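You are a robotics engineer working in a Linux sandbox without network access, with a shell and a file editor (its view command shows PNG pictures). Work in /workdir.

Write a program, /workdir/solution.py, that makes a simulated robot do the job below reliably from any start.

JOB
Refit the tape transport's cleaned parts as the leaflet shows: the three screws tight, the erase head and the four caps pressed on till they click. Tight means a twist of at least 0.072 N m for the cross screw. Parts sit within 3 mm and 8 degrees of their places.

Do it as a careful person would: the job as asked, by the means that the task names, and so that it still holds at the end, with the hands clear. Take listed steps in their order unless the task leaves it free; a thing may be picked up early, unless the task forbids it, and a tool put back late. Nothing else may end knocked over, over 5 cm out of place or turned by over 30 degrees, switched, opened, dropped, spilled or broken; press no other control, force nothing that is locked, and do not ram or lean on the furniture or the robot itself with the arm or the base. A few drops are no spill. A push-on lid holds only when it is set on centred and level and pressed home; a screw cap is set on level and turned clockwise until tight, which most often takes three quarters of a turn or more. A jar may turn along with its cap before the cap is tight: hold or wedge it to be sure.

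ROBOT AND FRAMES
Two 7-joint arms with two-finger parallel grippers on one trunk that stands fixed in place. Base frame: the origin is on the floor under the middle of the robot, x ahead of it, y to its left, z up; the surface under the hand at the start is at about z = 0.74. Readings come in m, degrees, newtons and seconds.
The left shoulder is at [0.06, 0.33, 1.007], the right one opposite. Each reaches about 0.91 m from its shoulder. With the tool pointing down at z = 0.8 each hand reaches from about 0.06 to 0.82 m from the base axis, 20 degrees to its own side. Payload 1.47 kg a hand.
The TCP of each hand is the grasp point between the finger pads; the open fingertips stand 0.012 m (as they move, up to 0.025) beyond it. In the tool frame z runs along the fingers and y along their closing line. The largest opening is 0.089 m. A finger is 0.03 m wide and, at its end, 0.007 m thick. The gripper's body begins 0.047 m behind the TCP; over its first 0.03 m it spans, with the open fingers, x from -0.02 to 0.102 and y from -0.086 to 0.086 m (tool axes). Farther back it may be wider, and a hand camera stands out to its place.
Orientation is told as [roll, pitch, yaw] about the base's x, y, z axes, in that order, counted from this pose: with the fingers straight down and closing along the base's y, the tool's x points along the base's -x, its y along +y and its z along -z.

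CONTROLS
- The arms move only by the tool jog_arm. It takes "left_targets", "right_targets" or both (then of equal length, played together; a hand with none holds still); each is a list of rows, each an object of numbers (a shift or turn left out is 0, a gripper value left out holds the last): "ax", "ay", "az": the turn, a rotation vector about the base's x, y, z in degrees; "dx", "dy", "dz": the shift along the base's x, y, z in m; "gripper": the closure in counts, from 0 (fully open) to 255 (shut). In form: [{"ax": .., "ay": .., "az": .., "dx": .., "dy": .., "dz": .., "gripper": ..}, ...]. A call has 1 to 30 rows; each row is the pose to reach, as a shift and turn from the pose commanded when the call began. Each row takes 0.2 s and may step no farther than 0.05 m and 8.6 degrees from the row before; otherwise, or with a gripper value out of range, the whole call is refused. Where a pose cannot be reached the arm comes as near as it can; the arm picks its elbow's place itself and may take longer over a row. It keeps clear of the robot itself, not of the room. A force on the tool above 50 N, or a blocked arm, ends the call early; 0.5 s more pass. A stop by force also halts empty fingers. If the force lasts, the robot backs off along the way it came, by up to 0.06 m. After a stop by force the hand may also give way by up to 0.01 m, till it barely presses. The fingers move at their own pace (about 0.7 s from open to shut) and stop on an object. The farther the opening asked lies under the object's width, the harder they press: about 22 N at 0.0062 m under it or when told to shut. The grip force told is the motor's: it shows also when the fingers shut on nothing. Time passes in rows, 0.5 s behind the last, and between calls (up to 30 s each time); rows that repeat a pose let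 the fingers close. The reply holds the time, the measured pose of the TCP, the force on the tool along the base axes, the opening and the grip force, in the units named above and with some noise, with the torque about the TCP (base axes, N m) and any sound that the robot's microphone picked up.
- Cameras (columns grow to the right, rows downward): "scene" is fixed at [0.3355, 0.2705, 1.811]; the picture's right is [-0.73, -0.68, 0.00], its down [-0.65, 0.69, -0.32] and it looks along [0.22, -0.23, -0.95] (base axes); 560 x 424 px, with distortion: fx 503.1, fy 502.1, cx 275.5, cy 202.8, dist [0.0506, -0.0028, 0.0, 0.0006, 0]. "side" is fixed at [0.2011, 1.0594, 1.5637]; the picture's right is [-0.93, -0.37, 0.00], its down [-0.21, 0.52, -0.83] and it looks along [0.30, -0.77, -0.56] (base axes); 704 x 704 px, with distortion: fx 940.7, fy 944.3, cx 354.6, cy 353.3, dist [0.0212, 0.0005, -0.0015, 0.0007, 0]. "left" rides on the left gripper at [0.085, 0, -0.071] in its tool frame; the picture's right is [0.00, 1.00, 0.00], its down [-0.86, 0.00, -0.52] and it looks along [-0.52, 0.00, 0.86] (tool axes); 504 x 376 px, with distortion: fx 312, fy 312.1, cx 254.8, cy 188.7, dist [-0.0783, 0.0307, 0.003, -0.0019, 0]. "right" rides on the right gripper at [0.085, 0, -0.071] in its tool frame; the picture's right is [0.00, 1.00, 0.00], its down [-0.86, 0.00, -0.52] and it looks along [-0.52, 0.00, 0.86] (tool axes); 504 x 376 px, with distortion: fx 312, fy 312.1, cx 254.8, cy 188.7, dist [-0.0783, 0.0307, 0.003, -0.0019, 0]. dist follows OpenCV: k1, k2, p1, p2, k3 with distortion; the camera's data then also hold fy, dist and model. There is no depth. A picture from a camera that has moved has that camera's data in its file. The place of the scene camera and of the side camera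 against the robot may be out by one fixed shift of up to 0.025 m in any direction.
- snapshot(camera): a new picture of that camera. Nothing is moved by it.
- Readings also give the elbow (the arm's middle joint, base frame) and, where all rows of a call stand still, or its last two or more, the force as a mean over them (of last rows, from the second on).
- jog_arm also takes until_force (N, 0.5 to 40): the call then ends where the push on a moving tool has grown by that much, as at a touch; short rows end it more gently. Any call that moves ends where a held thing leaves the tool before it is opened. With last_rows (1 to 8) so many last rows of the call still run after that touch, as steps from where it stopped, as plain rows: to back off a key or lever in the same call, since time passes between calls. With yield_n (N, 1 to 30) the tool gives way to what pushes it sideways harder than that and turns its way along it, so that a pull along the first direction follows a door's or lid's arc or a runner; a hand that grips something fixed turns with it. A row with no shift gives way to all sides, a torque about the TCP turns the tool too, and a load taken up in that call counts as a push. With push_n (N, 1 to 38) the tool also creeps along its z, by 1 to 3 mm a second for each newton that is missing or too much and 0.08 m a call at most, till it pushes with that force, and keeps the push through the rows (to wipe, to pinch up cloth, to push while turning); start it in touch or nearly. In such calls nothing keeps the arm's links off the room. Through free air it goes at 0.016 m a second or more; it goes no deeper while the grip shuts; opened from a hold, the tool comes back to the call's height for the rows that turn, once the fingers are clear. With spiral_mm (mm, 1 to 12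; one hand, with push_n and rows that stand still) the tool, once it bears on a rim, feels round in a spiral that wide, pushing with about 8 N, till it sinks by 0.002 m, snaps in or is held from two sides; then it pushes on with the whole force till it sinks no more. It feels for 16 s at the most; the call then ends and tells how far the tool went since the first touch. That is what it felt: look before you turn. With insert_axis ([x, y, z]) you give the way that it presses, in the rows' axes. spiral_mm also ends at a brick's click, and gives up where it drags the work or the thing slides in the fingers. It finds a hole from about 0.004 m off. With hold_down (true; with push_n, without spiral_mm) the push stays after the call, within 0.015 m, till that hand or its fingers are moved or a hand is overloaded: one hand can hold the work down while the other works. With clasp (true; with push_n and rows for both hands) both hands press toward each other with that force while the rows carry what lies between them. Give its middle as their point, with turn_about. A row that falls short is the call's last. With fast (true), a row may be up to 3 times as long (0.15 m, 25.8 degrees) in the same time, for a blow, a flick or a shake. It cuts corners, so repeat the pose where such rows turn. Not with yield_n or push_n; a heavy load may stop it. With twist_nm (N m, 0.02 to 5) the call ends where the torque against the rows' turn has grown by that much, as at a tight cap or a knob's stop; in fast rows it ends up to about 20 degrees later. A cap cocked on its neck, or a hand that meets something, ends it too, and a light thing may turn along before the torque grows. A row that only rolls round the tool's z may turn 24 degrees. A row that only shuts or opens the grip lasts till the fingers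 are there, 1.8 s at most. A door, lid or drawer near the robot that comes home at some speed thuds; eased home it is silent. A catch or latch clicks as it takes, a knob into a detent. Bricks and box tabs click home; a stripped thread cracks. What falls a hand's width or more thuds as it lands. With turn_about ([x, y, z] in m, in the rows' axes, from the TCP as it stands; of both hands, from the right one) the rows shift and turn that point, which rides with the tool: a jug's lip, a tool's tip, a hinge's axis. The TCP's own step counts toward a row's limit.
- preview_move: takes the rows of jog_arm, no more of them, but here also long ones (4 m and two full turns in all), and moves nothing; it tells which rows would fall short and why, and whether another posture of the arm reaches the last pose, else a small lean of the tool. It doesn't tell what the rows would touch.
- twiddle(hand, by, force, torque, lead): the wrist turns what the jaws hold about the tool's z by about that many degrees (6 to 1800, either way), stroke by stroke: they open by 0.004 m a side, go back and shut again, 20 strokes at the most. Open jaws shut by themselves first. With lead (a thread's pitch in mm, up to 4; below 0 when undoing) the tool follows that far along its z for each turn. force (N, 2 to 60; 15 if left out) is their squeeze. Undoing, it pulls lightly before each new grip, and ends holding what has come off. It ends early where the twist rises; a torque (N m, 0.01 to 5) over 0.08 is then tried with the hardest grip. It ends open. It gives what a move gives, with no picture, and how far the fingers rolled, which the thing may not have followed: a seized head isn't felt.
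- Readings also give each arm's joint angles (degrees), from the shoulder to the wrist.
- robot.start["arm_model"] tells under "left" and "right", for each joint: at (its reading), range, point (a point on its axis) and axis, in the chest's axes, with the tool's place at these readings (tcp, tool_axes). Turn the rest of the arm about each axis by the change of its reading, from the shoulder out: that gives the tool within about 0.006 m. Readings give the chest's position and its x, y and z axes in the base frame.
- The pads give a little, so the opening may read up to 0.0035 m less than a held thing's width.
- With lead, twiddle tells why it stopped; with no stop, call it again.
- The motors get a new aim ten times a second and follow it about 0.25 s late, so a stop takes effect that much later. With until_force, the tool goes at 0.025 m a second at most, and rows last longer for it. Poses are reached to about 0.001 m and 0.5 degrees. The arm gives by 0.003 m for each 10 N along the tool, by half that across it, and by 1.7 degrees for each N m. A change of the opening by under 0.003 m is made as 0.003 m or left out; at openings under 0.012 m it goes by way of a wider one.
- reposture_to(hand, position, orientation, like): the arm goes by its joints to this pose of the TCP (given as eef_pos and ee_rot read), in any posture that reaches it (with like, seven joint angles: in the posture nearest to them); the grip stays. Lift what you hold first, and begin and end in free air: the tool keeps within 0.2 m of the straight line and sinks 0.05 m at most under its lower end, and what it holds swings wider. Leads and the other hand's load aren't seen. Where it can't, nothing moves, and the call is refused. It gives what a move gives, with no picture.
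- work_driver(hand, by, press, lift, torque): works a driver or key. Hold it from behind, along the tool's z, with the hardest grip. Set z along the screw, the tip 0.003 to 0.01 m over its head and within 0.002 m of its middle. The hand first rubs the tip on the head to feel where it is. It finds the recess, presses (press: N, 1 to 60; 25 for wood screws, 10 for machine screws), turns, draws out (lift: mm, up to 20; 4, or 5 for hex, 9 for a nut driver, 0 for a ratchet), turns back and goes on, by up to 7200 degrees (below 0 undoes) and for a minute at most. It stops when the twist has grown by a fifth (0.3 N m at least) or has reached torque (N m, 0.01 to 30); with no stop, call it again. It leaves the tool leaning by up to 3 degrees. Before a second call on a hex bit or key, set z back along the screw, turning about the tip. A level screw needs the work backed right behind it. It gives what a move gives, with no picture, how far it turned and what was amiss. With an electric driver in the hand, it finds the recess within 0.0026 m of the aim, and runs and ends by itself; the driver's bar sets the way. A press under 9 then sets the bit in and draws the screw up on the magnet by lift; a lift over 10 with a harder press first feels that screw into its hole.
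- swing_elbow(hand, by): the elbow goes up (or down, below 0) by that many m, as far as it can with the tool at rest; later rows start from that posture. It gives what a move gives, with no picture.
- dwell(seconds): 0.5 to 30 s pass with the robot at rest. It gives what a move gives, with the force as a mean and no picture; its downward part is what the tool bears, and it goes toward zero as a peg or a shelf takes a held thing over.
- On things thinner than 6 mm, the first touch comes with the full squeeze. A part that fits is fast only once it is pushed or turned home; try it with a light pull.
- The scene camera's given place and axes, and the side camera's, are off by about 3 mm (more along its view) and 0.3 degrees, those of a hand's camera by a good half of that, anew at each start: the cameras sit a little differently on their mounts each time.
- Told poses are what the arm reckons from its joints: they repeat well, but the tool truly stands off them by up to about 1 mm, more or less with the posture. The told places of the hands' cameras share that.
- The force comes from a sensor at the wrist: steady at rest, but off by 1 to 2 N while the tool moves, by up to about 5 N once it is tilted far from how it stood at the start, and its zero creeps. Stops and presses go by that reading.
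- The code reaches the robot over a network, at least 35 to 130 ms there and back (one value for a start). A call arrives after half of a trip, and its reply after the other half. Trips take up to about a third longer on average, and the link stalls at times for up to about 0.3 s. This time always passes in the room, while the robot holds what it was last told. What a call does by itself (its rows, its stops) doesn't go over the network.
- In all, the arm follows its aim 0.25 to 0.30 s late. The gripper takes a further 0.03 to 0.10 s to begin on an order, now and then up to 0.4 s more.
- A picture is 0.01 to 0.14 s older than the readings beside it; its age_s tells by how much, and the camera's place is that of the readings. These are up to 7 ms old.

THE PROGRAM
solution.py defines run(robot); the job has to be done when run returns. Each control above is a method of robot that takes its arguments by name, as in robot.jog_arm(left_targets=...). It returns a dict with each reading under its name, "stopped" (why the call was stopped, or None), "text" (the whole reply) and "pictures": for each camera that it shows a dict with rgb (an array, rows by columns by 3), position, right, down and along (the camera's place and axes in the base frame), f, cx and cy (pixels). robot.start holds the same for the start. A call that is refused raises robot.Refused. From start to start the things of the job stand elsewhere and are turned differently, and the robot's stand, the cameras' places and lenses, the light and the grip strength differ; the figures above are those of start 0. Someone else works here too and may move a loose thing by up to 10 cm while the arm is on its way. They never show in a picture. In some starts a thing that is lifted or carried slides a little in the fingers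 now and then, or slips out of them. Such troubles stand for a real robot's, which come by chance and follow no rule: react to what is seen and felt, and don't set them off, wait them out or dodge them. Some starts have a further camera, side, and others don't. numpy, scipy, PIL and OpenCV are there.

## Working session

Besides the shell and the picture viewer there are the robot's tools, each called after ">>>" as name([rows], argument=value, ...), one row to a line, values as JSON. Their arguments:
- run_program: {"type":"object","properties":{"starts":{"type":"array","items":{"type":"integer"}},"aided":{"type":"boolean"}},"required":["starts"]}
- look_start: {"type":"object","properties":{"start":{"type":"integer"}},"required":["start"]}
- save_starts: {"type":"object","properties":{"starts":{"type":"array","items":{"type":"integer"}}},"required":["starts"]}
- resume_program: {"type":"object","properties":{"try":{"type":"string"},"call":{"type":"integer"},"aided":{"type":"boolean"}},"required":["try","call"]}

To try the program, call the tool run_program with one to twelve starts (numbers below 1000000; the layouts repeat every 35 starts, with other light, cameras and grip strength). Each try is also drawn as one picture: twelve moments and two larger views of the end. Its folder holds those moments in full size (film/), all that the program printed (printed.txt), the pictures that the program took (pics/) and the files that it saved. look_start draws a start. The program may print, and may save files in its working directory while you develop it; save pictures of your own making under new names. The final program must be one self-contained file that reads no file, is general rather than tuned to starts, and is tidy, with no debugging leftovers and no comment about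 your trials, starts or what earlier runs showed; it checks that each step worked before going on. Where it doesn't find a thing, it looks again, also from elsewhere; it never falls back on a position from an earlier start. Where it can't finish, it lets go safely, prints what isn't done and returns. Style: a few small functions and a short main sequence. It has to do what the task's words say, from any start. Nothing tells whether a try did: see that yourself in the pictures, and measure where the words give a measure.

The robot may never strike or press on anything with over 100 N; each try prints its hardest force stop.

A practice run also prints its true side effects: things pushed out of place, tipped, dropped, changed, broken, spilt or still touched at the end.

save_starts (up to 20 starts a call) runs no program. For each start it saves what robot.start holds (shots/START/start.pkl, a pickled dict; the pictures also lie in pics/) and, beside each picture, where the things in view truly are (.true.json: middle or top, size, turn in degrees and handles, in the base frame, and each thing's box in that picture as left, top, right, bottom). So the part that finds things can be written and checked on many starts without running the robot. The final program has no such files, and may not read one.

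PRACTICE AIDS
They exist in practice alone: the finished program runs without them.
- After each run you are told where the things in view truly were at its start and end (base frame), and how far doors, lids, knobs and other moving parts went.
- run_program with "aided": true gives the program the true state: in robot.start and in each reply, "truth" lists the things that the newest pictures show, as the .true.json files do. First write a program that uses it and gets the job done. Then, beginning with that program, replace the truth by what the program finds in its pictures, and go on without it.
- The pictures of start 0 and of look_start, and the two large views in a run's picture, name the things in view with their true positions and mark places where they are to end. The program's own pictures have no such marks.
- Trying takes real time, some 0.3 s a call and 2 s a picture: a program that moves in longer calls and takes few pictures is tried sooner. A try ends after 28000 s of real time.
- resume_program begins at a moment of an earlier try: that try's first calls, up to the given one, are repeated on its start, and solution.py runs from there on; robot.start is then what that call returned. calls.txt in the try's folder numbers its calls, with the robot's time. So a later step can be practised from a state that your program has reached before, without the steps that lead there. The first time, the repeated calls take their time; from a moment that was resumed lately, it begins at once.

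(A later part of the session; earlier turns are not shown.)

>>> run_program(starts=[0,12,2,19,3,7,6,15,26,31,5,1])

```text
start 0: the program ran to its end; ended at 735 s after 439 calls; force stops 0; side effects: none; picture: runs/028_start0/film.png
truly, at the start (base frame, m): tape transport chassis middle [0.617, -0.059, 0.781], turned -69.0 degrees; thrust washer middle [0.613, 0.13, 0.756], turned -90.0 degrees; supply reel table middle [0.703, 0.13, 0.759], turned -90.0 degrees; thrust washer middle [0.613, 0.19, 0.756], turned -90.0 degrees; take-up reel table middle [0.735, 0.245, 0.759], turned -172.0 degrees; idler wheel middle [0.605, 0.317, 0.754], turned -103.0 degrees; pinch roller middle [0.555, 0.257, 0.758], turned -121.0 degrees; guide roller middle [0.496, 0.17, 0.759], turned 86.0 degrees; guide roller middle [0.533, 0.14, 0.759], turned -141.0 degrees; guide roller middle [0.49, 0.273, 0.759], turned 42.0 degrees; head drum middle [0.596, 0.424, 0.746], turned 125.0 degrees; audio head middle [0.784, -0.156, 0.756], turned -55.0 degrees; retaining cap middle [0.684, -0.458, 0.753], turned 41.0 degrees; retaining cap middle [0.752, -0.434, 0.753], turned -28.0 degrees; retaining cap middle [0.645, -0.337, 0.753], turned 158.0 degrees; retaining cap middle [0.603, -0.504, 0.745], turned -23.0 degrees
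truly, at the end (base frame, m): tape transport chassis middle [0.617, -0.059, 0.781], turned -69.0 degrees; thrust washer middle [0.552, -0.021, 0.783], turned -131.0 degrees; supply reel table middle [0.553, -0.021, 0.795], turned -118.0 degrees; thrust washer middle [0.611, 0.24, 0.749], turned -79.0 degrees; take-up reel table middle [0.593, -0.13, 0.793], turned -158.0 degrees; idler wheel middle [0.605, 0.317, 0.754], turned -103.0 degrees; pinch roller middle [0.555, 0.257, 0.758], turned -121.0 degrees; guide roller middle [0.632, -0.082, 0.793], turned 59.0 degrees; guide roller middle [0.711, -0.13, 0.793], turned -178.0 degrees; guide roller middle [0.603, 0.013, 0.793], turned 19.0 degrees; head drum middle [0.65, -0.026, 0.802], turned 111.0 degrees; audio head middle [0.784, -0.156, 0.756], turned -55.0 degrees; retaining cap middle [0.684, -0.458, 0.753], turned 41.0 degrees; retaining cap middle [0.752, -0.434, 0.753], turned -28.0 degrees; retaining cap middle [0.645, -0.337, 0.753], turned 158.0 degrees; retaining cap middle [0.603, -0.504, 0.745], turned -23.0 degrees
failed: no hand can get at the screw
failed: the fingers did not find the thrust washer
time up

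start 12: the program ran to its end; ended at 558 s after 282 calls; force stops 0; side effects: mech erase is still touched; picture: runs/028_start12/film.png
truly, at the start (base frame, m): tape transport chassis middle [0.564, -0.001, 0.781], turned 90.0 degrees; thrust washer middle [0.613, 0.18, 0.756], turned -90.0 degrees; supply reel table middle [0.703, 0.062, 0.759], turned -36.0 degrees; thrust washer middle [0.613, 0.24, 0.756], turned -90.0 degrees; take-up reel table middle [0.671, 0.388, 0.759], turned 135.0 degrees; idler wheel middle [0.559, 0.471, 0.746], turned 14.0 degrees; pinch roller middle [0.572, 0.359, 0.758], turned 85.0 degrees; guide roller middle [0.402, 0.134, 0.751], turned 16.0 degrees; guide roller middle [0.435, 0.095, 0.751], turned 110.0 degrees; guide roller middle [0.353, 0.296, 0.751], turned -9.0 degrees; head drum middle [0.576, 0.302, 0.754], turned 100.0 degrees; audio head middle [0.741, -0.185, 0.764], turned 115.0 degrees; retaining cap middle [0.779, -0.455, 0.745], turned 149.0 degrees; retaining cap middle [0.762, -0.238, 0.753], turned 105.0 degrees; retaining cap middle [0.774, -0.409, 0.745], turned -105.0 degrees; retaining cap middle [0.665, -0.168, 0.753], turned -27.0 degrees
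truly, at the end (base frame, m): tape transport chassis middle [0.564, -0.001, 0.781], turned 90.0 degrees; thrust washer middle [0.613, 0.18, 0.756], turned -90.0 degrees; supply reel table middle [0.703, 0.062, 0.759], turned -36.0 degrees; thrust washer middle [0.613, 0.24, 0.756], turned -90.0 degrees; take-up reel table middle [0.671, 0.388, 0.759], turned 135.0 degrees; idler wheel middle [0.559, 0.471, 0.746], turned 14.0 degrees; pinch roller middle [0.572, 0.359, 0.758], turned 85.0 degrees; guide roller middle [0.402, 0.134, 0.751], turned 16.0 degrees; guide roller middle [0.435, 0.095, 0.751], turned 110.0 degrees; guide roller middle [0.353, 0.296, 0.751], turned -9.0 degrees; head drum middle [0.522, -0.021, 0.802], turned 89.0 degrees; audio head middle [0.741, -0.185, 0.764], turned 115.0 degrees; retaining cap middle [0.779, -0.455, 0.745], turned 149.0 degrees; retaining cap middle [0.762, -0.238, 0.753], turned 105.0 degrees; retaining cap middle [0.774, -0.409, 0.745], turned -105.0 degrees; retaining cap middle [0.665, -0.168, 0.753], turned -27.0 degrees
time up

start 2: the program ran to its end; ended at 810 s after 454 calls; force stops 0; side effects: none; picture: runs/028_start2/film.png
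truly, at the start (base frame, m): tape transport chassis middle [0.663, -0.16, 0.781], turned -90.0 degrees; thrust washer middle [0.613, 0.03, 0.756], turned -90.0 degrees; supply reel table middle [0.706, 0.053, 0.759], turned -96.0 degrees; thrust washer middle [0.613, 0.09, 0.756], turned -90.0 degrees; take-up reel table middle [0.689, 0.146, 0.759], turned 87.0 degrees; idler wheel middle [0.694, 0.326, 0.746], turned 53.0 degrees; pinch roller middle [0.584, -0.01, 0.758], turned 66.0 degrees; guide roller middle [0.463, -0.138, 0.751], turned 108.0 degrees; guide roller middle [0.536, 0.029, 0.759], turned 171.0 degrees; guide roller middle [0.498, 0.194, 0.759], turned -166.0 degrees; head drum middle [0.703, 0.22, 0.754], turned -90.0 degrees; audio head middle [0.683, -0.318, 0.764], turned -15.0 degrees; retaining cap middle [0.669, -0.468, 0.753], turned -152.0 degrees; retaining cap middle [0.782, -0.473, 0.745], turned 115.0 degrees; retaining cap middle [0.664, -0.608, 0.745], turned -161.0 degrees; retaining cap middle [0.595, -0.337, 0.753], turned 107.0 degrees
truly, at the end (base frame, m): tape transport chassis middle [0.663, -0.16, 0.781], turned -90.0 degrees; thrust washer middle [0.613, 0.03, 0.756], turned -90.0 degrees; supply reel table middle [0.706, 0.053, 0.759], turned -96.0 degrees; thrust washer middle [0.613, 0.09, 0.756], turned -90.0 degrees; take-up reel table middle [0.689, 0.146, 0.759], turned 87.0 degrees; idler wheel middle [0.694, 0.326, 0.746], turned 53.0 degrees; pinch roller middle [0.584, -0.01, 0.758], turned 66.0 degrees; guide roller middle [0.675, -0.088, 0.793], turned 126.0 degrees; guide roller middle [0.669, -0.188, 0.793], turned 149.0 degrees; guide roller middle [0.498, 0.194, 0.759], turned -166.0 degrees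; head drum middle [0.705, -0.14, 0.802], turned -90.0 degrees; audio head middle [0.683, -0.318, 0.764], turned -15.0 degrees; retaining cap middle [0.669, -0.468, 0.753], turned -151.0 degrees; retaining cap middle [0.782, -0.473, 0.745], turned 115.0 degrees; retaining cap middle [0.664, -0.608, 0.745], turned -161.0 degrees; retaining cap middle [0.595, -0.337, 0.753], turned 107.0 degrees
failed: the fingers did not find the screwdriver
failed: no hand can get at the erase head
time up

start 19: the program ran to its end; ended at 496 s after 249 calls; force stops 0; side effects: mech driver is still touched; picture: runs/028_start19/film.png
truly, at the start (base frame, m): tape transport chassis middle [0.556, -0.076, 0.781], turned 20.0 degrees; thrust washer middle [0.613, 0.13, 0.756], turned -90.0 degrees; supply reel table middle [0.727, 0.144, 0.759], turned 56.0 degrees; thrust washer middle [0.613, 0.19, 0.756], turned -90.0 degrees; take-up reel table middle [0.719, 0.271, 0.759], turned 5.0 degrees; idler wheel middle [0.555, 0.165, 0.754], turned 115.0 degrees; pinch roller middle [0.724, 0.35, 0.758], turned -97.0 degrees; guide roller middle [0.475, 0.258, 0.751], turned -93.0 degrees; guide roller middle [0.47, 0.164, 0.751], turned -23.0 degrees; guide roller middle [0.514, 0.069, 0.759], turned 158.0 degrees; head drum middle [0.623, 0.411, 0.746], turned 0.0 degrees; audio head middle [0.693, -0.285, 0.764], turned 43.0 degrees; retaining cap middle [0.755, -0.367, 0.753], turned -48.0 degrees; retaining cap middle [0.732, -0.16, 0.753], turned -73.0 degrees; retaining cap middle [0.627, -0.472, 0.753], turned -144.0 degrees; retaining cap middle [0.639, -0.342, 0.753], turned -154.0 degrees
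truly, at the end (base frame, m): tape transport chassis middle [0.556, -0.075, 0.781], turned 20.0 degrees; thrust washer middle [0.613, 0.13, 0.756], turned -90.0 degrees; supply reel table middle [0.727, 0.144, 0.759], turned 56.0 degrees; thrust washer middle [0.613, 0.19, 0.756], turned -90.0 degrees; take-up reel table middle [0.719, 0.271, 0.759], turned 5.0 degrees; idler wheel middle [0.555, 0.165, 0.754], turned 115.0 degrees; pinch roller middle [0.724, 0.35, 0.758], turned -97.0 degrees; guide roller middle [0.475, 0.258, 0.751], turned -93.0 degrees; guide roller middle [0.47, 0.164, 0.751], turned -23.0 degrees; guide roller middle [0.514, 0.069, 0.759], turned 158.0 degrees; head drum middle [0.523, -0.043, 0.802], turned -162.0 degrees; audio head middle [0.693, -0.285, 0.764], turned 43.0 degrees; retaining cap middle [0.755, -0.367, 0.753], turned -48.0 degrees; retaining cap middle [0.732, -0.16, 0.753], turned -73.0 degrees; retaining cap middle [0.627, -0.472, 0.753], turned -144.0 degrees; retaining cap middle [0.639, -0.342, 0.753], turned -154.0 degrees
time up

start 3: the program ran to its end; ended at 718 s after 425 calls; force stops 0; side effects: none; picture: runs/028_start3/film.png
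truly, at the start (base frame, m): tape transport chassis middle [0.644, 0.005, 0.781], turned 2.0 degrees; thrust washer middle [0.613, 0.18, 0.756], turned -90.0 degrees; supply reel table middle [0.692, 0.176, 0.759], turned -135.0 degrees; thrust washer middle [0.613, 0.24, 0.756], turned -90.0 degrees; take-up reel table middle [0.703, 0.275, 0.759], turned -90.0 degrees; idler wheel middle [0.556, 0.44, 0.746], turned -81.0 degrees; pinch roller middle [0.627, 0.307, 0.758], turned 39.0 degrees; guide roller middle [0.466, -0.01, 0.751], turned 52.0 degrees; guide roller middle [0.525, 0.385, 0.759], turned -180.0 degrees; guide roller middle [0.503, 0.324, 0.759], turned -84.0 degrees; head drum middle [0.73, 0.385, 0.754], turned -63.0 degrees; audio head middle [0.604, -0.277, 0.764], turned -77.0 degrees; retaining cap middle [0.779, -0.235, 0.745], turned 109.0 degrees; retaining cap middle [0.751, -0.377, 0.753], turned 9.0 degrees; retaining cap middle [0.607, -0.456, 0.745], turned 90.0 degrees; retaining cap middle [0.582, -0.115, 0.753], turned -30.0 degrees
truly, at the end (base frame, m): tape transport chassis middle [0.631, 0.009, 0.781], turned 4.0 degrees; thrust washer middle [0.577, -0.042, 0.783], turned -123.0 degrees; supply reel table middle [0.577, -0.042, 0.795], turned -168.0 degrees; thrust washer middle [0.693, -0.034, 0.783], turned -123.0 degrees; take-up reel table middle [0.693, -0.034, 0.795], turned -101.0 degrees; idler wheel middle [0.556, 0.44, 0.746], turned -81.0 degrees; pinch roller middle [0.626, 0.307, 0.758], turned 39.0 degrees; guide roller middle [0.727, 0.078, 0.793], turned 46.0 degrees; guide roller middle [0.559, 0.016, 0.793], turned 149.0 degrees; guide roller middle [0.659, 0.017, 0.793], turned -109.0 degrees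; head drum middle [0.729, 0.386, 0.754], turned -63.0 degrees; audio head middle [0.604, -0.277, 0.764], turned -77.0 degrees; retaining cap middle [0.779, -0.235, 0.745], turned 109.0 degrees; retaining cap middle [0.751, -0.377, 0.753], turned 9.0 degrees; retaining cap middle [0.607, -0.456, 0.745], turned 90.0 degrees; retaining cap middle [0.582, -0.115, 0.753], turned -30.0 degrees
time up

start 7: the program ran to its end; ended at 732 s after 396 calls; force stops 0; side effects: none; picture: runs/028_start7/film.png
truly, at the start (base frame, m): tape transport chassis middle [0.663, -0.16, 0.781], turned -90.0 degrees; thrust washer middle [0.613, 0.03, 0.756], turned -90.0 degrees; supply reel table middle [0.703, 0.03, 0.759], turned -90.0 degrees; thrust washer middle [0.613, 0.09, 0.756], turned -90.0 degrees; take-up reel table middle [0.684, 0.098, 0.759], turned 87.0 degrees; idler wheel middle [0.703, 0.287, 0.746], turned 171.0 degrees; pinch roller middle [0.57, -0.009, 0.758], turned 64.0 degrees; guide roller middle [0.5, -0.142, 0.759], turned -14.0 degrees; guide roller middle [0.471, 0.052, 0.747], turned -103.0 degrees; guide roller middle [0.485, -0.019, 0.759], turned 33.0 degrees; head drum middle [0.585, 0.259, 0.754], turned 136.0 degrees; audio head middle [0.673, -0.34, 0.764], turned 33.0 degrees; retaining cap middle [0.59, -0.534, 0.753], turned -14.0 degrees; retaining cap middle [0.707, -0.397, 0.753], turned -159.0 degrees; retaining cap middle [0.575, -0.319, 0.753], turned -9.0 degrees; retaining cap middle [0.697, -0.603, 0.747], turned -1.0 degrees
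truly, at the end (base frame, m): tape transport chassis middle [0.663, -0.16, 0.781], turned -90.0 degrees; thrust washer middle [0.616, -0.218, 0.783], turned -51.0 degrees; supply reel table middle [0.616, -0.102, 0.795], turned -118.0 degrees; thrust washer middle [0.616, -0.102, 0.783], turned -54.0 degrees; take-up reel table middle [0.616, -0.218, 0.795], turned -80.0 degrees; idler wheel middle [0.703, 0.287, 0.746], turned 171.0 degrees; pinch roller middle [0.57, -0.009, 0.758], turned 64.0 degrees; guide roller middle [0.725, -0.259, 0.793], turned -48.0 degrees; guide roller middle [0.669, -0.188, 0.793], turned 84.0 degrees; guide roller middle [0.485, -0.019, 0.759], turned 33.0 degrees; head drum middle [0.585, 0.259, 0.754], turned 136.0 degrees; audio head middle [0.673, -0.34, 0.764], turned 33.0 degrees; retaining cap middle [0.59, -0.534, 0.753], turned -14.0 degrees; retaining cap middle [0.707, -0.397, 0.753], turned -159.0 degrees; retaining cap middle [0.575, -0.319, 0.753], turned -9.0 degrees; retaining cap middle [0.697, -0.603, 0.747], turned -1.0 degrees
failed: the left guide sits askew
time up

start 6: the program ran to its end; ended at 599 s after 309 calls; force stops 0; side effects: mech reel0 is still touched; picture: runs/028_start6/film.png
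truly, at the start (base frame, m): tape transport chassis middle [0.556, -0.13, 0.781], turned -164.0 degrees; thrust washer middle [0.613, 0.03, 0.756], turned -90.0 degrees; supply reel table middle [0.74, 0.099, 0.759], turned 93.0 degrees; thrust washer middle [0.613, 0.09, 0.756], turned -90.0 degrees; take-up reel table middle [0.722, 0.284, 0.756], turned -145.0 degrees; idler wheel middle [0.707, 0.166, 0.754], turned -116.0 degrees; pinch roller middle [0.649, 0.129, 0.758], turned -154.0 degrees; guide roller middle [0.492, 0.05, 0.759], turned 173.0 degrees; guide roller middle [0.468, 0.09, 0.751], turned -99.0 degrees; guide roller middle [0.465, 0.015, 0.751], turned -133.0 degrees; head drum middle [0.618, 0.326, 0.746], turned 130.0 degrees; audio head middle [0.694, -0.386, 0.764], turned 29.0 degrees; retaining cap middle [0.737, -0.227, 0.753], turned -110.0 degrees; retaining cap middle [0.778, -0.586, 0.745], turned 168.0 degrees; retaining cap middle [0.704, -0.343, 0.753], turned -112.0 degrees; retaining cap middle [0.776, -0.348, 0.745], turned -90.0 degrees
truly, at the end (base frame, m): tape transport chassis middle [0.556, -0.13, 0.781], turned -164.0 degrees; thrust washer middle [0.599, -0.068, 0.783], turned -54.0 degrees; supply reel table middle [0.599, -0.068, 0.795], turned 88.0 degrees; thrust washer middle [0.488, -0.101, 0.783], turned -115.0 degrees; take-up reel table middle [0.722, 0.285, 0.756], turned -144.0 degrees; idler wheel middle [0.707, 0.166, 0.754], turned -116.0 degrees; pinch roller middle [0.649, 0.129, 0.758], turned -154.0 degrees; guide roller middle [0.477, -0.217, 0.793], turned 158.0 degrees; guide roller middle [0.531, -0.143, 0.793], turned -142.0 degrees; guide roller middle [0.629, -0.121, 0.793], turned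 -120.0 degrees; head drum middle [0.618, 0.326, 0.746], turned 130.0 degrees; audio head middle [0.694, -0.386, 0.764], turned 29.0 degrees; retaining cap middle [0.737, -0.227, 0.753], turned -110.0 degrees; retaining cap middle [0.778, -0.586, 0.745], turned 168.0 degrees; retaining cap middle [0.704, -0.343, 0.753], turned -112.0 degrees; retaining cap middle [0.776, -0.348, 0.745], turned -90.0 degrees
time up

start 15: the program ran to its end; ended at 641 s after 357 calls; force stops 0; side effects: none; picture: runs/028_start15/film.png
truly, at the start (base frame, m): tape transport chassis middle [0.592, 0.036, 0.781], turned -180.0 degrees; thrust washer middle [0.613, 0.23, 0.756], turned -90.0 degrees; supply reel table middle [0.553, 0.204, 0.759], turned 18.0 degrees; thrust washer middle [0.613, 0.29, 0.756], turned -90.0 degrees; take-up reel table middle [0.638, 0.353, 0.759], turned -48.0 degrees; idler wheel middle [0.634, 0.522, 0.746], turned -89.0 degrees; pinch roller middle [0.653, 0.171, 0.758], turned 20.0 degrees; guide roller middle [0.469, 0.315, 0.747], turned 83.0 degrees; guide roller middle [0.486, 0.242, 0.759], turned 58.0 degrees; guide roller middle [0.469, 0.185, 0.751], turned 0.0 degrees; head drum middle [0.556, 0.497, 0.75], turned -63.0 degrees; audio head middle [0.769, -0.015, 0.763], turned -163.0 degrees; retaining cap middle [0.781, -0.327, 0.745], turned 95.0 degrees; retaining cap middle [0.78, -0.226, 0.745], turned -15.0 degrees; retaining cap middle [0.67, -0.081, 0.753], turned -13.0 degrees; retaining cap middle [0.769, -0.086, 0.747], turned -90.0 degrees
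truly, at the end (base frame, m): tape transport chassis middle [0.592, 0.037, 0.781], turned -179.0 degrees; thrust washer middle [0.534, 0.084, 0.783], turned -124.0 degrees; supply reel table middle [0.649, 0.084, 0.795], turned 2.0 degrees; thrust washer middle [0.65, 0.085, 0.783], turned -119.0 degrees; take-up reel table middle [0.534, 0.083, 0.795], turned -79.0 degrees; idler wheel middle [0.592, 0.084, 0.788], turned -131.0 degrees; pinch roller middle [0.493, 0.024, 0.792], turned 12.0 degrees; guide roller middle [0.493, -0.026, 0.793], turned -97.0 degrees; guide roller middle [0.664, 0.026, 0.793], turned 37.0 degrees; guide roller middle [0.564, 0.03, 0.793], turned -9.0 degrees; head drum middle [0.556, 0.497, 0.75], turned -63.0 degrees; audio head middle [0.77, -0.015, 0.763], turned -163.0 degrees; retaining cap middle [0.781, -0.327, 0.745], turned 95.0 degrees; retaining cap middle [0.78, -0.226, 0.745], turned -15.0 degrees; retaining cap middle [0.67, -0.081, 0.753], turned -13.0 degrees; retaining cap middle [0.769, -0.086, 0.747], turned -90.0 degrees
failed: the right arm stopped: stopped in row 3 (right hand): the arm was blocked; the commanded pose is now the measured one
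time up

start 26: the program ran to its end; ended at 751 s after 374 calls; force stops 0; side effects: mech erase is still touched; picture: runs/028_start26/film.png
truly, at the start (base frame, m): tape transport chassis middle [0.644, -0.064, 0.781], turned 95.0 degrees; thrust washer middle [0.613, 0.13, 0.756], turned -90.0 degrees; supply reel table middle [0.718, 0.152, 0.759], turned -121.0 degrees; thrust washer middle [0.613, 0.19, 0.756], turned -90.0 degrees; take-up reel table middle [0.713, 0.233, 0.759], turned 1.0 degrees; idler wheel middle [0.699, 0.427, 0.746], turned 99.0 degrees; pinch roller middle [0.561, 0.088, 0.758], turned 76.0 degrees; guide roller middle [0.464, -0.205, 0.751], turned 114.0 degrees; guide roller middle [0.498, -0.026, 0.759], turned -125.0 degrees; guide roller middle [0.411, 0.143, 0.751], turned -146.0 degrees; head drum middle [0.609, 0.298, 0.754], turned -115.0 degrees; audio head middle [0.593, -0.49, 0.764], turned -66.0 degrees; retaining cap middle [0.79, -0.058, 0.745], turned 48.0 degrees; retaining cap middle [0.769, -0.234, 0.747], turned -82.0 degrees; retaining cap middle [0.66, -0.303, 0.753], turned -69.0 degrees; retaining cap middle [0.793, -0.41, 0.745], turned 83.0 degrees
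truly, at the end (base frame, m): tape transport chassis middle [0.644, -0.064, 0.781], turned 95.0 degrees; thrust washer middle [0.613, 0.13, 0.756], turned -90.0 degrees; supply reel table middle [0.718, 0.152, 0.759], turned -121.0 degrees; thrust washer middle [0.613, 0.19, 0.756], turned -90.0 degrees; take-up reel table middle [0.713, 0.233, 0.759], turned 1.0 degrees; idler wheel middle [0.691, -0.06, 0.788], turned 64.0 degrees; pinch roller middle [0.624, 0.034, 0.792], turned 16.0 degrees; guide roller middle [0.464, -0.205, 0.751], turned 114.0 degrees; guide roller middle [0.498, -0.026, 0.759], turned -125.0 degrees; guide roller middle [0.411, 0.143, 0.751], turned -146.0 degrees; head drum middle [0.609, 0.298, 0.754], turned -115.0 degrees; audio head middle [0.593, -0.49, 0.764], turned -66.0 degrees; retaining cap middle [0.624, 0.034, 0.808], turned -92.0 degrees; retaining cap middle [0.506, -0.115, 0.755], turned 178.0 degrees; retaining cap middle [0.66, -0.303, 0.753], turned -69.0 degrees; retaining cap middle [0.44, 0.0, 0.747], turned 116.0 degrees
failed: no hand can get at the retaining cap
time up

start 31: the program ran to its end; ended at 750 s after 417 calls; force stops 0; side effects: none; picture: runs/028_start31/film.png
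truly, at the start (base frame, m): tape transport chassis middle [0.713, -0.06, 0.781], turned -90.0 degrees; thrust washer middle [0.663, 0.13, 0.756], turned -90.0 degrees; supply reel table middle [0.641, 0.255, 0.759], turned 142.0 degrees; thrust washer middle [0.663, 0.19, 0.756], turned -90.0 degrees; take-up reel table middle [0.712, 0.351, 0.759], turned -27.0 degrees; idler wheel middle [0.633, 0.383, 0.749], turned 105.0 degrees; pinch roller middle [0.603, 0.11, 0.758], turned 78.0 degrees; guide roller middle [0.578, -0.135, 0.759], turned 48.0 degrees; guide roller middle [0.522, 0.302, 0.747], turned -89.0 degrees; guide roller middle [0.398, 0.168, 0.751], turned -76.0 degrees; head drum middle [0.735, 0.111, 0.754], turned -88.0 degrees; audio head middle [0.718, -0.279, 0.764], turned -179.0 degrees; retaining cap middle [0.82, -0.509, 0.745], turned -93.0 degrees; retaining cap middle [0.799, -0.275, 0.753], turned 42.0 degrees; retaining cap middle [0.681, -0.508, 0.745], turned -5.0 degrees; retaining cap middle [0.637, -0.383, 0.753], turned 20.0 degrees
truly, at the end (base frame, m): tape transport chassis middle [0.637, -0.094, 0.781], turned -91.0 degrees; thrust washer middle [0.661, 0.129, 0.756], turned -90.0 degrees; supply reel table middle [0.591, -0.035, 0.795], turned 116.0 degrees; thrust washer middle [0.591, -0.035, 0.783], turned -115.0 degrees; take-up reel table middle [0.71, 0.35, 0.759], turned -27.0 degrees; idler wheel middle [0.591, -0.093, 0.788], turned -26.0 degrees; pinch roller middle [0.648, -0.193, 0.792], turned 77.0 degrees; guide roller middle [0.489, -0.059, 0.751], turned 38.0 degrees; guide roller middle [0.52, 0.301, 0.747], turned -90.0 degrees; guide roller middle [0.398, 0.168, 0.751], turned -76.0 degrees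; head drum middle [0.733, 0.11, 0.754], turned -88.0 degrees; audio head middle [0.716, -0.28, 0.764], turned -179.0 degrees; retaining cap middle [0.82, -0.509, 0.745], turned -93.0 degrees; retaining cap middle [0.797, -0.276, 0.753], turned 42.0 degrees; retaining cap middle [0.647, -0.193, 0.808], turned 149.0 degrees; retaining cap middle [0.59, -0.093, 0.8], turned 34.0 degrees
time up

start 5: the program ran to its end; ended at 583 s after 353 calls; force stops 0; side effects: mech erase is still touched; picture: runs/028_start5/film.png
truly, at the start (base frame, m): tape transport chassis middle [0.631, -0.026, 0.781], turned 180.0 degrees; thrust washer middle [0.613, 0.23, 0.756], turned -90.0 degrees; supply reel table middle [0.733, 0.223, 0.759], turned -152.0 degrees; thrust washer middle [0.613, 0.29, 0.756], turned -90.0 degrees; take-up reel table middle [0.719, 0.34, 0.759], turned 41.0 degrees; idler wheel middle [0.623, 0.336, 0.754], turned -126.0 degrees; pinch roller middle [0.606, 0.518, 0.75], turned -41.0 degrees; guide roller middle [0.496, 0.183, 0.759], turned -44.0 degrees; guide roller middle [0.485, 0.259, 0.759], turned -57.0 degrees; guide roller middle [0.467, -0.006, 0.747], turned -86.0 degrees; head drum middle [0.626, 0.424, 0.754], turned 24.0 degrees; audio head middle [0.65, -0.217, 0.764], turned 63.0 degrees; retaining cap middle [0.75, -0.289, 0.753], turned -139.0 degrees; retaining cap middle [0.597, -0.4, 0.745], turned 47.0 degrees; retaining cap middle [0.577, -0.262, 0.753], turned 167.0 degrees; retaining cap middle [0.67, -0.153, 0.753], turned 32.0 degrees
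truly, at the end (base frame, m): tape transport chassis middle [0.631, -0.026, 0.781], turned 180.0 degrees; thrust washer middle [0.613, 0.23, 0.756], turned -90.0 degrees; supply reel table middle [0.733, 0.223, 0.759], turned -152.0 degrees; thrust washer middle [0.613, 0.29, 0.756], turned -90.0 degrees; take-up reel table middle [0.719, 0.34, 0.759], turned 41.0 degrees; idler wheel middle [0.623, 0.336, 0.754], turned -126.0 degrees; pinch roller middle [0.606, 0.518, 0.75], turned -41.0 degrees; guide roller middle [0.496, 0.183, 0.759], turned -44.0 degrees; guide roller middle [0.485, 0.259, 0.759], turned -57.0 degrees; guide roller middle [0.467, -0.006, 0.747], turned -86.0 degrees; head drum middle [0.651, -0.068, 0.802], turned 0.0 degrees; audio head middle [0.583, -0.084, 0.802], turned -180.0 degrees; retaining cap middle [0.597, -0.4, 0.745], turned 47.0 degrees; retaining cap middle [0.577, -0.262, 0.753], turned 167.0 degrees; retaining cap middle [0.67, -0.153, 0.753], turned 32.0 degrees; erase head middle [0.726, -0.082, 0.802], turned 180.0 degrees
failed: the right arm stopped: stopped in row 5 (right hand): the arm was blocked; the commanded pose is now the measured one
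failed: the right arm stopped: stopped in row 2 (right hand): the arm was blocked (forearm on something outside); the commanded pose is now the measured one
time up

start 1: the program ran to its end; ended at 708 s after 378 calls; force stops 0; side effects: mech erase is still touched; picture: runs/028_start1/film.png
truly, at the start (base frame, m): tape transport chassis middle [0.72, -0.118, 0.781], turned 96.0 degrees; thrust washer middle [0.663, 0.08, 0.756], turned -90.0 degrees; supply reel table middle [0.728, 0.134, 0.759], turned 110.0 degrees; thrust washer middle [0.663, 0.14, 0.756], turned -90.0 degrees; take-up reel table middle [0.707, 0.374, 0.751], turned 150.0 degrees; idler wheel middle [0.713, 0.203, 0.754], turned 171.0 degrees; pinch roller middle [0.606, 0.14, 0.758], turned -116.0 degrees; guide roller middle [0.36, 0.08, 0.751], turned 160.0 degrees; guide roller middle [0.537, -0.073, 0.759], turned 140.0 degrees; guide roller middle [0.576, -0.062, 0.759], turned 138.0 degrees; head drum middle [0.637, 0.241, 0.754], turned -79.0 degrees; audio head middle [0.825, -0.524, 0.761], turned -30.0 degrees; retaining cap middle [0.679, -0.444, 0.753], turned -83.0 degrees; retaining cap middle [0.784, -0.44, 0.753], turned 92.0 degrees; retaining cap middle [0.724, -0.517, 0.753], turned -70.0 degrees; retaining cap middle [0.673, -0.413, 0.753], turned -74.0 degrees
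truly, at the end (base frame, m): tape transport chassis middle [0.72, -0.118, 0.781], turned 96.0 degrees; thrust washer middle [0.663, 0.08, 0.756], turned -90.0 degrees; supply reel table middle [0.728, 0.134, 0.759], turned 110.0 degrees; thrust washer middle [0.663, 0.14, 0.756], turned -90.0 degrees; take-up reel table middle [0.707, 0.374, 0.751], turned 150.0 degrees; idler wheel middle [0.713, 0.203, 0.754], turned 171.0 degrees; pinch roller middle [0.606, 0.14, 0.758], turned -116.0 degrees; guide roller middle [0.36, 0.08, 0.751], turned 160.0 degrees; guide roller middle [0.537, -0.073, 0.759], turned 140.0 degrees; guide roller middle [0.576, -0.062, 0.759], turned 138.0 degrees; head drum middle [0.681, -0.142, 0.802], turned 96.0 degrees; audio head middle [0.658, -0.076, 0.802], turned 96.0 degrees; retaining cap middle [0.679, -0.444, 0.753], turned -83.0 degrees; retaining cap middle [0.784, -0.44, 0.753], turned 92.0 degrees; retaining cap middle [0.724, -0.517, 0.753], turned -70.0 degrees; retaining cap middle [0.673, -0.413, 0.753], turned -74.0 degrees
time up
```

```bash
cd /workdir; cat tools/lg.sh; sh tools/lg.sh 028 12 150 600 230 | head -150
```

```text
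# sh tools/lg.sh run start from to [width]   (call numbers) compact log
awk -v a=$3 -v b=$4 '{n=substr($2,2)+0} $2 ~ /^#/ && n>=a && n<=b' runs/$1_start$2/log.txt | grep -vE 'w88.8/|locate|^ *[0-9.]+ #[0-9]+ +(pick|-> None)' | sed -E "s/^ *[0-9.]+ #//; s/ +/ /g; s/jog_ //; s/'until_force': /uf/; s/stopped in row [0-9]+ \((left|right) hand\): //; s/, /,/g; s/ T\[[^]]*\]//; s/-0\.0([],])/0\1/g; s/\.0([],])/\1/g" | awk '$0!=p; {p=$0}' | cut -c1-${5:-190}
152 . L 18 {uf3} [536.1,21.5,960.1] F[-0.2,-0.5,0.1] w29.6/28.0 FORCE
153 tighten L left drum screw
157 sight_driver L . 0.1
157 fit BLADE v[29] moved [-2.1,-0.7,0,-0.2,0.6,0] agree 0.76 n88
157 -> [-0.3,-2.2,180.9,-179.9,0.7,-90] 
157 fit CHASSIS v[29] moved [-0.5,1.8,-0.4,0,0,-0.1] agree 0.52 n1193
157 stroke L [521.4,-36.5,813.9] [-0.3,-2.2,180.9] 270 24 7
159 . L 13 {uf4} [523.5,-36.7,993.3] F[0.9,-1.4,-0.1] w29.6/27.4 FORCE
159 touch [-0.1606 1.8385 1.4208]
160 . L 12 {'push_n': 7,'twist_nm': 0.12} [522.9,-37,991.5] F[-1.7,-0.4,6.3] w29.6/28.0 
160 end [-1.4389 3.4208 3.215 ]
162 -> (270.3,False,0.003215) 
162 stroke L [521.4,-36.5,813.3] [-0.3,-2.2,180.9] 270 24 7
164 . L 13 {uf4} [524.3,-34.4,994.6] F[-0.4,-0.1,0.4] w29.6/27.6 FORCE
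164 touch [-0.7452 -0.0557 -0.4114]
165 . L 12 {'push_n': 7,'twist_nm': 0.12} [523.9,-36.6,990.9] F[-1.1,-1.7,4.6] w29.6/27.0 
165 end [-3.7113 2.7655 3.2895]
167 -> (270.5,False,0.00329) 
167 stroke L [521.4,-36.5,812.8] [-0.3,-2.2,180.9] 270 24 7
173 . L 13 {uf4} [521.4,-35,994] F[0,-0.3,0.4] w29.6/27.7 FORCE
173 touch [ 0.0639 -0.2313 -0.3171]
174 . L 12 {'push_n': 7,'twist_nm': 0.12} [521.9,-37.3,993.4] F[-0.7,-0.5,7.1] w29.6/27.7 
174 end [-2.0204 3.4015 0.2622]
176 -> (270.4,False,0.0002622) 
176 stroke L [521.4,-36.5,812.3] [-0.3,-2.2,180.9] 270 24 7
181 . L 13 {uf4} [521.3,-36,993.5] F[0,-0.2,0.1] w29.6/27.6 FORCE
181 touch [ 0.5406 0.5254 -0.3419]
182 . L 12 {'push_n': 7,'twist_nm': 0.12} [521.6,-36.7,992.9] F[-0.6,-1.4,5.9] w29.6/28.0 
182 end [-0.2885 2.1303 0.2511]
184 -> (270.4,False,0.0002511) 
184 stroke L [521.4,-36.5,811.8] [-0.3,-2.2,180.9] 180 9 11
192 . L 13 {uf4} [522.3,-36.8,993] F[0.1,-0.1,0.2] w29.6/27.9 FORCE
192 touch [-0.5761 1.94 -0.372 ]
193 . L 20 {'push_n': 11,'twist_nm': 0.12} [521.8,-37.3,992.3] F[-2,0.3,11.6] w29.6/27.6 
193 end [-0.9605 1.639 0.3331]
195 -> (179.9,False,0.0003331) 
195 stroke L [521.4,-36.5,811.4] [-0.3,-2.2,180.9] 180 9 11
196 . L 3 {} [524,-35.4,992.4] F[-1.3,0.1,6.3] w29.6/28.3 
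197 . L 3 {} [524.2,-35.2,992.4] F[-1.5,-0.1,6.2] w29.6/27.2 
198 . L 3 {} [523.8,-34.2,992.6] F[-1,-1.2,6.1] w29.6/28.3 
199 . L 3 {} [523.7,-33.9,992.6] F[-1.1,-1.6,6.2] w29.6/27.8 
200 . L 3 {} [524.2,-32.1,992.4] F[-0.6,-1.4,6.5] w29.6/27.9 
201 . L 13 {uf4} [525.3,-31.3,991.8] F[-0.2,-0.3,-0.3] w29.6/28.1 FORCE
201 touch [-1.6624 -1.8824 0.4411]
202 . L 20 {'push_n': 11,'twist_nm': 0.12} [526.4,-31.6,987.7] F[-0.1,0,9.8] w29.6/27.6 
202 end [-8.4007 -5.9269 4.5518]
204 -> (180,False,0.004552) 
204 stroke L [521.4,-36.5,811.1] [-0.3,-2.2,180.9] 180 9 11
208 . L 13 {uf4} [521.3,-36.7,987.8] F[1.3,0.3,-0.1] w29.6/27.6 FORCE
208 touch [-1.1946 1.828 4.127 ]
209 . L 20 {'push_n': 11,'twist_nm': 0.12} [522.6,-36.1,987.5] F[1.8,1.6,9.4] w29.6/28.5 
209 end [-6.1263 -3.3763 4.3485]
211 -> (180,False,0.004349) 
211 stroke L [521.4,-36.5,811.1] [-0.3,-2.2,180.9] 180 9 11
217 . L 13 {uf4} [519.2,-35.9,987.6] F[-0.1,-0.3,0.8] w29.6/27.8 FORCE
217 touch [0.1165 0.2379 4.3253]
218 . L 20 {'push_n': 11,'twist_nm': 0.12} [524,-34.9,987.3] F[2.5,1.5,8.8] w29.6/27.6 
218 end [-5.7487 -2.282 4.6109]
220 -> (179.2,False,0.004611) 
220 finish L [521.4,-36.5,811] [-0.3,-2.2,180.9] left drum screw
220 stroke L [521.4,-36.5,811] [-0.3,-2.2,180.9] 90 6 11
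222 . L 13 {uf4} [519.2,-37.1,987.8] F[-0.1,-0.3,0.6] w29.6/27.8 FORCE
222 touch [-0.3196 0.395 4.0217]
223 . L 15 {'push_n': 11,'twist_nm': 0.12} [520.8,-36,987.4] F[-0.7,1.3,9.3] w29.6/27.9 
223 end [-0.0432 0.9168 4.4323]
225 -> (89.7,False,0.004432) 
229 . L work 0 {'by': 200,'press': 10,'lift': 4,'torque': 0.13} [525.4,-44.4,987.7] F[-0.2,-0.2,-0.8] w29.6/27.8 turned: 199.0
229 end [ 5.1486 13.9037 3.8058] {'turned': 199.0}
233 stow_driver . (.)
233 hand_over . .
236 sight_driver L .
236 fit BLADE v[30] moved [1,-1.4,2,-0.7,-0.2,0.3] agree 0.47 n89
236 -> [0.7,0.2,181.1,179.8,0,-90] 
239 . R 15 {uf5} [480.5,-30.5,971.9] F[-0.3,1.5,1] w50.4/0.1 
240 . R 2 {} [482.5,-31.5,972.2] F[3.2,0.7,1.1] w30.0/27.7 
241 . L 2 {} [480.4,26.3,985.7] F[-0.3,-0.8,0.1] w50.4/0.0 
247 sight_driver R .
247 fit BLADE v[31] moved [2.3,0,2.5,-1.2,-0.2,0.8] agree 0.48 n68
247 -> [124.8,-2.3,12.5,5.2,-88.8,-6] 
247 lay_down R [533.1,-389.7,754.5,0,86.9,90.2]
250 . R 10 {uf4} [532.9,-265.8,776.4] F[-0.4,0.5,0.6] w29.1/28.3 FORCE
251 . R 2 {} [533.3,-266,777.6] F[-0.3,0.7,3.2] w34.0/0.1 
252 refit . erase head
252 inspect . erase head [614,-165.4,754.6]
258 -> <erase head [619.7,-150.2,754.7,90,0,-19.9] [0.4,2.1,1]> 
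258 plan . <erase head [619.7,-150.2,754.7,90,0,-19.9] [0.4,2.1,1]> (erase head) 0
258 -> (R,[611,-174.4,775.5,180,-7.5,70.1],<erase head [22.8,0,24,97.5,0,-90] []>,0.0176,0.0266,[444.3,-8.3,746.8,90,0,-120]) cpu 11
261 . R 10 {uf5} [611.1,-174.5,778.8] F[-0.1,0.6,0.6] w26.4/0.1 
262 . R 6 {uf3} [611.4,-174.1,774.8] F[-0.3,0.2,3] w26.4/0.1 
263 . R 2 {} [611.5,-174.1,775] F[-0.4,0.4,3.3] w18.0/28.0 
264 lay_down R [444.3,-8.3,746.8,-90,0,60]
267 . R 10 {uf4} [422.6,4.6,766.9] F[0,0.1,0.9] w18.0/28.2 FORCE
268 . R 2 {} [422.6,4.6,766.8] F[-0.2,0.1,0.7] w22.8/0.0 
269 inspect . erase head [430,0,746.8]
275 -> <erase head [444.2,-8.2,746.8,90,0,-120.7] [0.34,2.9,1]> 
275 plan . <erase head [444.2,-8.2,746.8,90,0,-120.7] [0.34,2.9,1]> (erase head) 0
275 -> (R,[412.5,10.6,767.4,180,-60,-30.7],<erase head [0.6,0,42.2,150,0,-90] []>,0.0176,0.0266,erase head) 
278 . R 10 {uf5} [413,10.5,771.7] F[0,-1.9,1.2] w26.8/0.1 
279 . R 6 {uf3} [412.6,10.4,766.8] F[0.1,-1.7,1.1] w26.8/0.1 
280 . R 2 {} [412.6,10.3,766.8] F[0.2,-1.7,1.1] w18.0/27.8 
281 insert R erase head [0,0,0,0,0,0]
282 !! TimeUp Traceback (most recent call last):
282 end; real 1992 cpu 59
```

```bash
cd /workdir; sh tools/lg.sh 028 19 48 600 250 | head -190
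```

```text
54 -> <head drum [622.6,411.2,739.6,0,0,0.2] [0.52,1.9,1]> 
54 plan . <head drum [622.6,411.2,739.6,0,0,0.2] [0.52,1.9,1]> (head drum) 0
54 -> (L,[622.6,411.2,763,180,0,60.2],<head drum [0,0,23.3,-180,0,-120] []>,0.0575,0.0665,head drum) 
57 . L 10 {uf5} [622.4,410.9,766.7] F[-0.1,0.4,0] w66.8/0.0 
58 . L 6 {uf3} [623,411.2,762.7] F[0,0.3,0.1] w66.8/0.1 
59 . L 2 {} [623,411.3,762.8] F[-0.2,0.5,0.2] w57.6/27.5 
60 insert L head drum [0,0,0,0,0,0]
63 fit head drum v[16] moved [-0.1,0,0,-0.3,0.1,0.1] agree 0.49 n326
63 fit CHASSIS v[16] moved [-0.3,0.3,-0.1,0,0,0] agree 0.49 n908
63 feel_in L [522.9,-42.9,818.3,180,0.3,-100.1] head drum
66 . L 15 {uf6} [524.3,-41.9,833.4] F[0,0.3,0.9] w57.6/27.8 FORCE
66 probe [0.0014 0.001 0.0151]
67 . L 3 {'push_n': 10,'spiral_mm': 3,'insert_axis': [0,0,-1]} [520.4,-41.6,816.9] F[0,0.5,1.2] w57.6/27.6 the left tool went since the first touch: [-0.0038,0.0003,-0.0167] | it sank and bears again,or is held from two sides; the commanded pose is n
67 spiral [-0.0019 0.001 -0.0014]
68 . L 2 {uf6} [520.7,-41.9,816.8] F[-1,1.5,3.4] w57.6/27.7 
69 . L 2 {} [520.6,-41.9,816.9] F[0,0.5,0] w62.8/0.1 
70 misfit . head drum 0.8
70 sight_seat . head drum
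76 fit CHASSIS v[17,18] moved [-0.3,-0.3,-0.3,0,0,0] agree 0.50 n1972
76 fit head drum v[17,18] moved [0.2,-0.3,0.1,-0.1,0.1,0.3] agree 0.55 n643
76 -> [522.7,-43.2,795.1,0,0.2,20.3] 
76 height 0.13145277659587506 aside 0.4292630601947469
76 refit . left drum screw
76 inspect . screw [597.3,-358.8,751.3]
84 -> <screw [606.2,-359.9,750,0,-82.5,2.6] [0.41,2.05,1]> 
84 plan . <screw [606.2,-359.9,750,0,-82.5,2.6] [0.41,2.05,1]> (left drum screw) 0
84 -> (R,[588.6,-360.7,775.1,180,0,2.6],<screw [17.5,0,25.1,180,-82.5,180] []>,0.0084,0.0174,[449.6,30,742.1,0,82.5,180]) 
87 . R 10 {uf5} [588.8,-361.1,779.2] F[0.8,0.1,0.3] w17.6/0.1 
88 . R 6 {uf3} [588.8,-361.1,774] F[0,0.1,-0.1] w17.6/0.1 
89 . R 2 {} [588.8,-361.1,774] F[0,0.1,-0.3] w8.8/28.2 
90 lay_down R [449.6,30,742.1,0,82.5,180]
93 . R 10 {uf4} [432.4,29.7,765.9] F[0.1,0,-0.3] w8.8/27.9 FORCE
94 . R 2 {} [432.4,29.7,765.8] F[0.1,0,-0.5] w14.0/0.1 
95 inspect . screw [440,30,743.3]
101 -> <screw [449.6,29.6,742,0,-82.5,-0.7] [0.34,1.8,1]> 
101 plan . <screw [449.6,29.6,742,0,-82.5,-0.7] [0.34,1.8,1]> (left drum screw) 0
101 -> (L,[432.1,29.9,767.1,180,0,-0.7],<screw [17.5,0,25.1,180,-82.5,180] []>,0.0084,0.0174,[574.8,258.3,750,0,82.5,-120]) 
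106 . L 10 {uf5} [432.4,29.3,770.3] F[0,0.5,0.4] w17.6/0.2 
107 . L 6 {uf3} [432.1,29,766] F[-0.2,0.3,0] w17.6/0.0 
108 . L 2 {} [432.1,29,766] F[-0.1,0.3,0.1] w8.8/28.0 
109 lay_down L [574.8,258.3,750,0,82.5,-120]
112 . L 10 {uf4} [566.1,242.6,773.5] F[0,0.5,0.3] w8.8/27.8 FORCE
113 . L 2 {} [566.1,242.6,773.5] F[-0.1,0.6,0.1] w14.0/0.1 
114 inspect . screw [570,250,751.2]
120 -> <screw [575.5,257.7,749.9,0,-82.5,61.3] [0.33,1,1]> 
120 plan . <screw [575.5,257.7,749.9,0,-82.5,61.3] [0.33,1,1]> (left drum screw) 0
120 -> (L,[560,229.4,771.3,-180,-67.5,61.3],<screw [-7.4,0,38,180,-15,180] []>,0.0084,0.0174,left drum screw) 
123 . L 10 {uf5} [559.8,229.4,775.5] F[-0.5,0.3,0.1] w17.6/0.1 
124 . L 6 {uf3} [560,229.2,771.5] F[-0.3,0.5,0.4] w17.6/0.1 FORCE
125 . L 2 {} [560,229.2,771.5] F[-0.6,0.5,0.1] w8.8/27.3 
126 insert L left drum screw [0,0,0,0,0,15]
130 fit screw v[25] moved [0,0,0,0.1,-0.1,0] agree 0.49 n120
130 fit CHASSIS v[25] moved [0.4,0.4,0.4,0,0,0] agree 0.45 n1195
130 feel_in L [492.4,-58.9,830.4,-180,14.7,-144.5] left drum screw
132 . L 10 {uf2.5} [493,-58.8,841.4] F[0,0.2,0.7] w8.8/27.8 FORCE
132 probe [ 0.0004 -0. 0.0109]
133 . L 3 {'push_n': 8,'spiral_mm': 3,'insert_axis': [0,0,-1]} [493.5,-54.2,831.5] F[0.9,0.3,1] w8.8/28.3 the left tool went since the first touch: [0.0009,0.005,-0.0089] | it sank and bears again,or is held from two sides; the commanded pose is now 
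133 spiral [0.001 0.0045 0.001 ]
134 . L 2 {uf2.5} [493.5,-54.2,831.5] F[-0.2,1,2.6] w8.8/27.6 
135 . L 2 {} [493.2,-54.2,831.5] F[-0.6,1.3,2.9] w13.6/0.1 
136 misfit . left drum screw 0.8
136 sight_seat . left drum screw
142 fit CHASSIS v[26,27] moved [-0.5,-0.5,-0.3,0,0,0] agree 0.48 n1724
142 fit screw v[26,27] moved [0.1,-0.2,0,0.3,-0.6,0] agree 0.44 n138
142 -> [505.2,-49.1,795,0.1,-0.5,19.7] 
142 height 0.02270448238539391 aside 0.29409128250477184
142 choose_worker .
142 -> (L,[0,0,0]) 
142 tighten_screws . L
142 inspect . screwdriver [533.8,-337.6,761]
148 . R 2 {} [523.3,-297.6,813.8] F[0.5,0.1,-0.4] w88.4/0.0 
150 -> <screwdriver [533.3,-440,755.4,0,86.9,89.9] [0.38,2,1]> 
153 . R 10 {uf5} [533.3,-316.6,780.8] F[0.2,0.5,-0.5] w44.0/0.0 
154 . R 6 {uf3} [533.7,-316.6,776.8] F[0.4,0.8,1.2] w44.0/0.1 
155 . R 2 {} [535,-316.3,778] F[1.4,0.5,3.5] w30.8/27.6 
156 hand_over . .
159 sight_driver R .
159 fit BLADE v[30] moved [0.5,-0.4,-0.5,0.1,-0.1,0.1] agree 0.23 n68
159 -> [124.9,-0.5,14.9,153.7,-89.9,-153.8] 
162 . L 15 {uf5} [480.6,23.2,983.4] F[0.3,0.8,0.1] w50.8/0.0 
163 . L 2 {} [480.7,23.6,982.2] F[0.5,2.2,-0.2] w29.6/28.0 
164 . R 2 {} [479.7,-30.5,969.7] F[0.3,0,0.4] w50.4/0.0 
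167 gauge L
171 . L 18 {uf3} [567.1,-42.1,960.6] F[-0.2,0.5,0.1] w29.6/27.6 FORCE
172 tighten L left drum screw
176 sight_driver L . 0.1
176 fit BLADE v[31] moved [-1.3,-8.6,0.2,-2.7,0.4,0] agree 0.77 n78
176 -> [-8.2,-2.7,181.1,-177.4,0.8,-90] 
176 fit CHASSIS v[31] moved [0.3,0.7,0,0,0,0] agree 0.52 n1777
176 stroke L [505.7,-48.4,814.2] [-8.2,-2.7,181.1] 270 24 7
178 . L 13 {uf4} [506.7,-39.7,992.1] F[-0.9,-0.5,1.2] w29.6/28.1 FORCE
178 touch [1.1229 0.896 3.1909]
179 . L 12 {'push_n': 7,'twist_nm': 0.12} [507.8,-42.1,989.3] F[0.9,-3,4.3] w29.6/27.5 
179 end [-12.5636 -1.1529 5.8827]
181 -> (270.1,False,0.005883) 
181 stroke L [505.7,-48.4,813.7] [-8.2,-2.7,181.1] 270 24 7
189 . L 13 {uf4} [504.1,-41.7,987] F[0,0.4,0.4] w29.6/27.9 FORCE
189 touch [-0.8111 -0.7618 7.9197]
190 . L 12 {'push_n': 7,'twist_nm': 0.12} [503.9,-42.8,985.9] F[-1.3,0.9,6.9] w29.6/27.8 
190 end [-4.0745 -8.6816 9.0138]
192 -> (270.1,False,0.009014) 
192 stroke L [505.7,-48.4,813.2] [-8.2,-2.7,181.1] 270 24 7
194 . L 13 {uf4} [506.9,-38.8,993.1] F[-0.6,1.1,1.4] w29.6/27.8 FORCE
194 touch [ 1.7571 -1.1452 1.186 ]
195 . L 12 {'push_n': 7,'twist_nm': 0.12} [506.9,-42.1,989.1] F[0,-2.1,4.5] w29.6/27.9 
195 end [-12.3101 -0.8872 4.9858]
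197 -> (270.4,False,0.004986) 
197 stroke L [505.7,-48.4,812.6] [-8.2,-2.7,181.1] 270 24 7
205 . L 13 {uf4} [503.6,-42.5,986.7] F[0.2,0.6,0.3] w29.6/28.0 FORCE
205 touch [-0.8632 -0.7134 7.1838]
206 . L 12 {'push_n': 7,'twist_nm': 0.12} [503.1,-42.7,986] F[-1.4,0.9,7.1] w29.6/27.6 
206 end [-3.3134 -8.501 7.866 ]
208 -> (270.2,False,0.007866) 
208 stroke L [505.7,-48.4,812.1] [-8.2,-2.7,181.1] 180 9 11
216 . L 13 {uf4} [508.1,-40.2,986.1] F[-0.3,0.2,0.7] w29.6/28.0 FORCE
216 touch [-0.4609 0.4151 7.141 ]
217 . L 20 {'push_n': 11,'twist_nm': 0.12} [506.5,-43.7,985.5] F[-3.1,-1.2,10.6] w30.0/28.4 
217 end [ -0.6585 -10.4877 7.8674]
219 -> (180,False,0.007867) 
219 stroke L [505.7,-48.4,811.8] [-8.2,-2.7,181.1] 180 9 11
225 . L 13 {uf4} [509.6,-37.6,985.5] F[-0.1,0.3,0.3] w30.0/27.3 FORCE
225 touch [-1.5916 0.795 7.2195]
226 . L 20 {'push_n': 11,'twist_nm': 0.12} [512,-36.1,985.6] F[1,2.3,10.5] w29.6/28.1 
226 end [-12.2325 -25.2715 6.9496]
228 -> (180.1,False,0.00695) 
228 stroke L [505.7,-48.4,811.4] [-8.2,-2.7,181.1] 180 9 11
230 . L 13 {uf4} [503.7,-40.5,985.3] F[-0.3,0.8,1] w29.6/28.2 FORCE
230 touch [ 0.7751 -1.1145 7.3269]
231 . L 20 {'push_n': 11,'twist_nm': 0.12} [507.8,-41.6,985.5] F[2.1,0.8,9.2] w29.6/28.3 
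231 end [ -4.6785 -13.6868 7.1124]
233 -> (179.8,False,0.007112) 
233 stroke L [505.7,-48.4,811.4] [-8.2,-2.7,181.1] 180 9 11
235 . L 13 {uf4} [503.2,-38.9,985.2] F[-0.3,0.6,0.8] w29.6/27.8 FORCE
235 touch [-0.2286 0.5613 7.2572]
236 . L 20 {'push_n': 11,'twist_nm': 0.12} [506.6,-39.8,985.3] F[2.5,1,10.2] w29.6/28.3 
236 end [ -2.5625 -16.946 7.2622]
238 -> (179.6,False,0.007262) 
238 finish L [505.7,-48.4,811.3] [-8.2,-2.7,181.1] left drum screw
238 stroke L [505.7,-48.4,811.3] [-8.2,-2.7,181.1] 90 6 11
242 . L 13 {uf4} [502.9,-39.1,985.1] F[-0.1,0.7,0.8] w29.6/28.3 FORCE
242 touch [-0.0857 -0.2257 7.3071]
243 . L 15 {'push_n': 11,'twist_nm': 0.12} [503.9,-39.6,985.4] F[-1.2,1.7,11.1] w29.6/28.0 
243 end [10.6673 -6.301 7.0255]
245 -> (89.9,False,0.007026) 
249 . L work 0 {'by': 200,'press': 10,'lift': 4,'torque': 0.13} [510.7,-55.9,988.3] F[0.2,0.2,0.6] w29.6/27.8 turned: 198.0
249 end [-1.0766 4.1612 4.2878] {'turned': 198.0}
249 !! TimeUp Traceback (most recent call last):
249 end; real 2149 cpu 42
```

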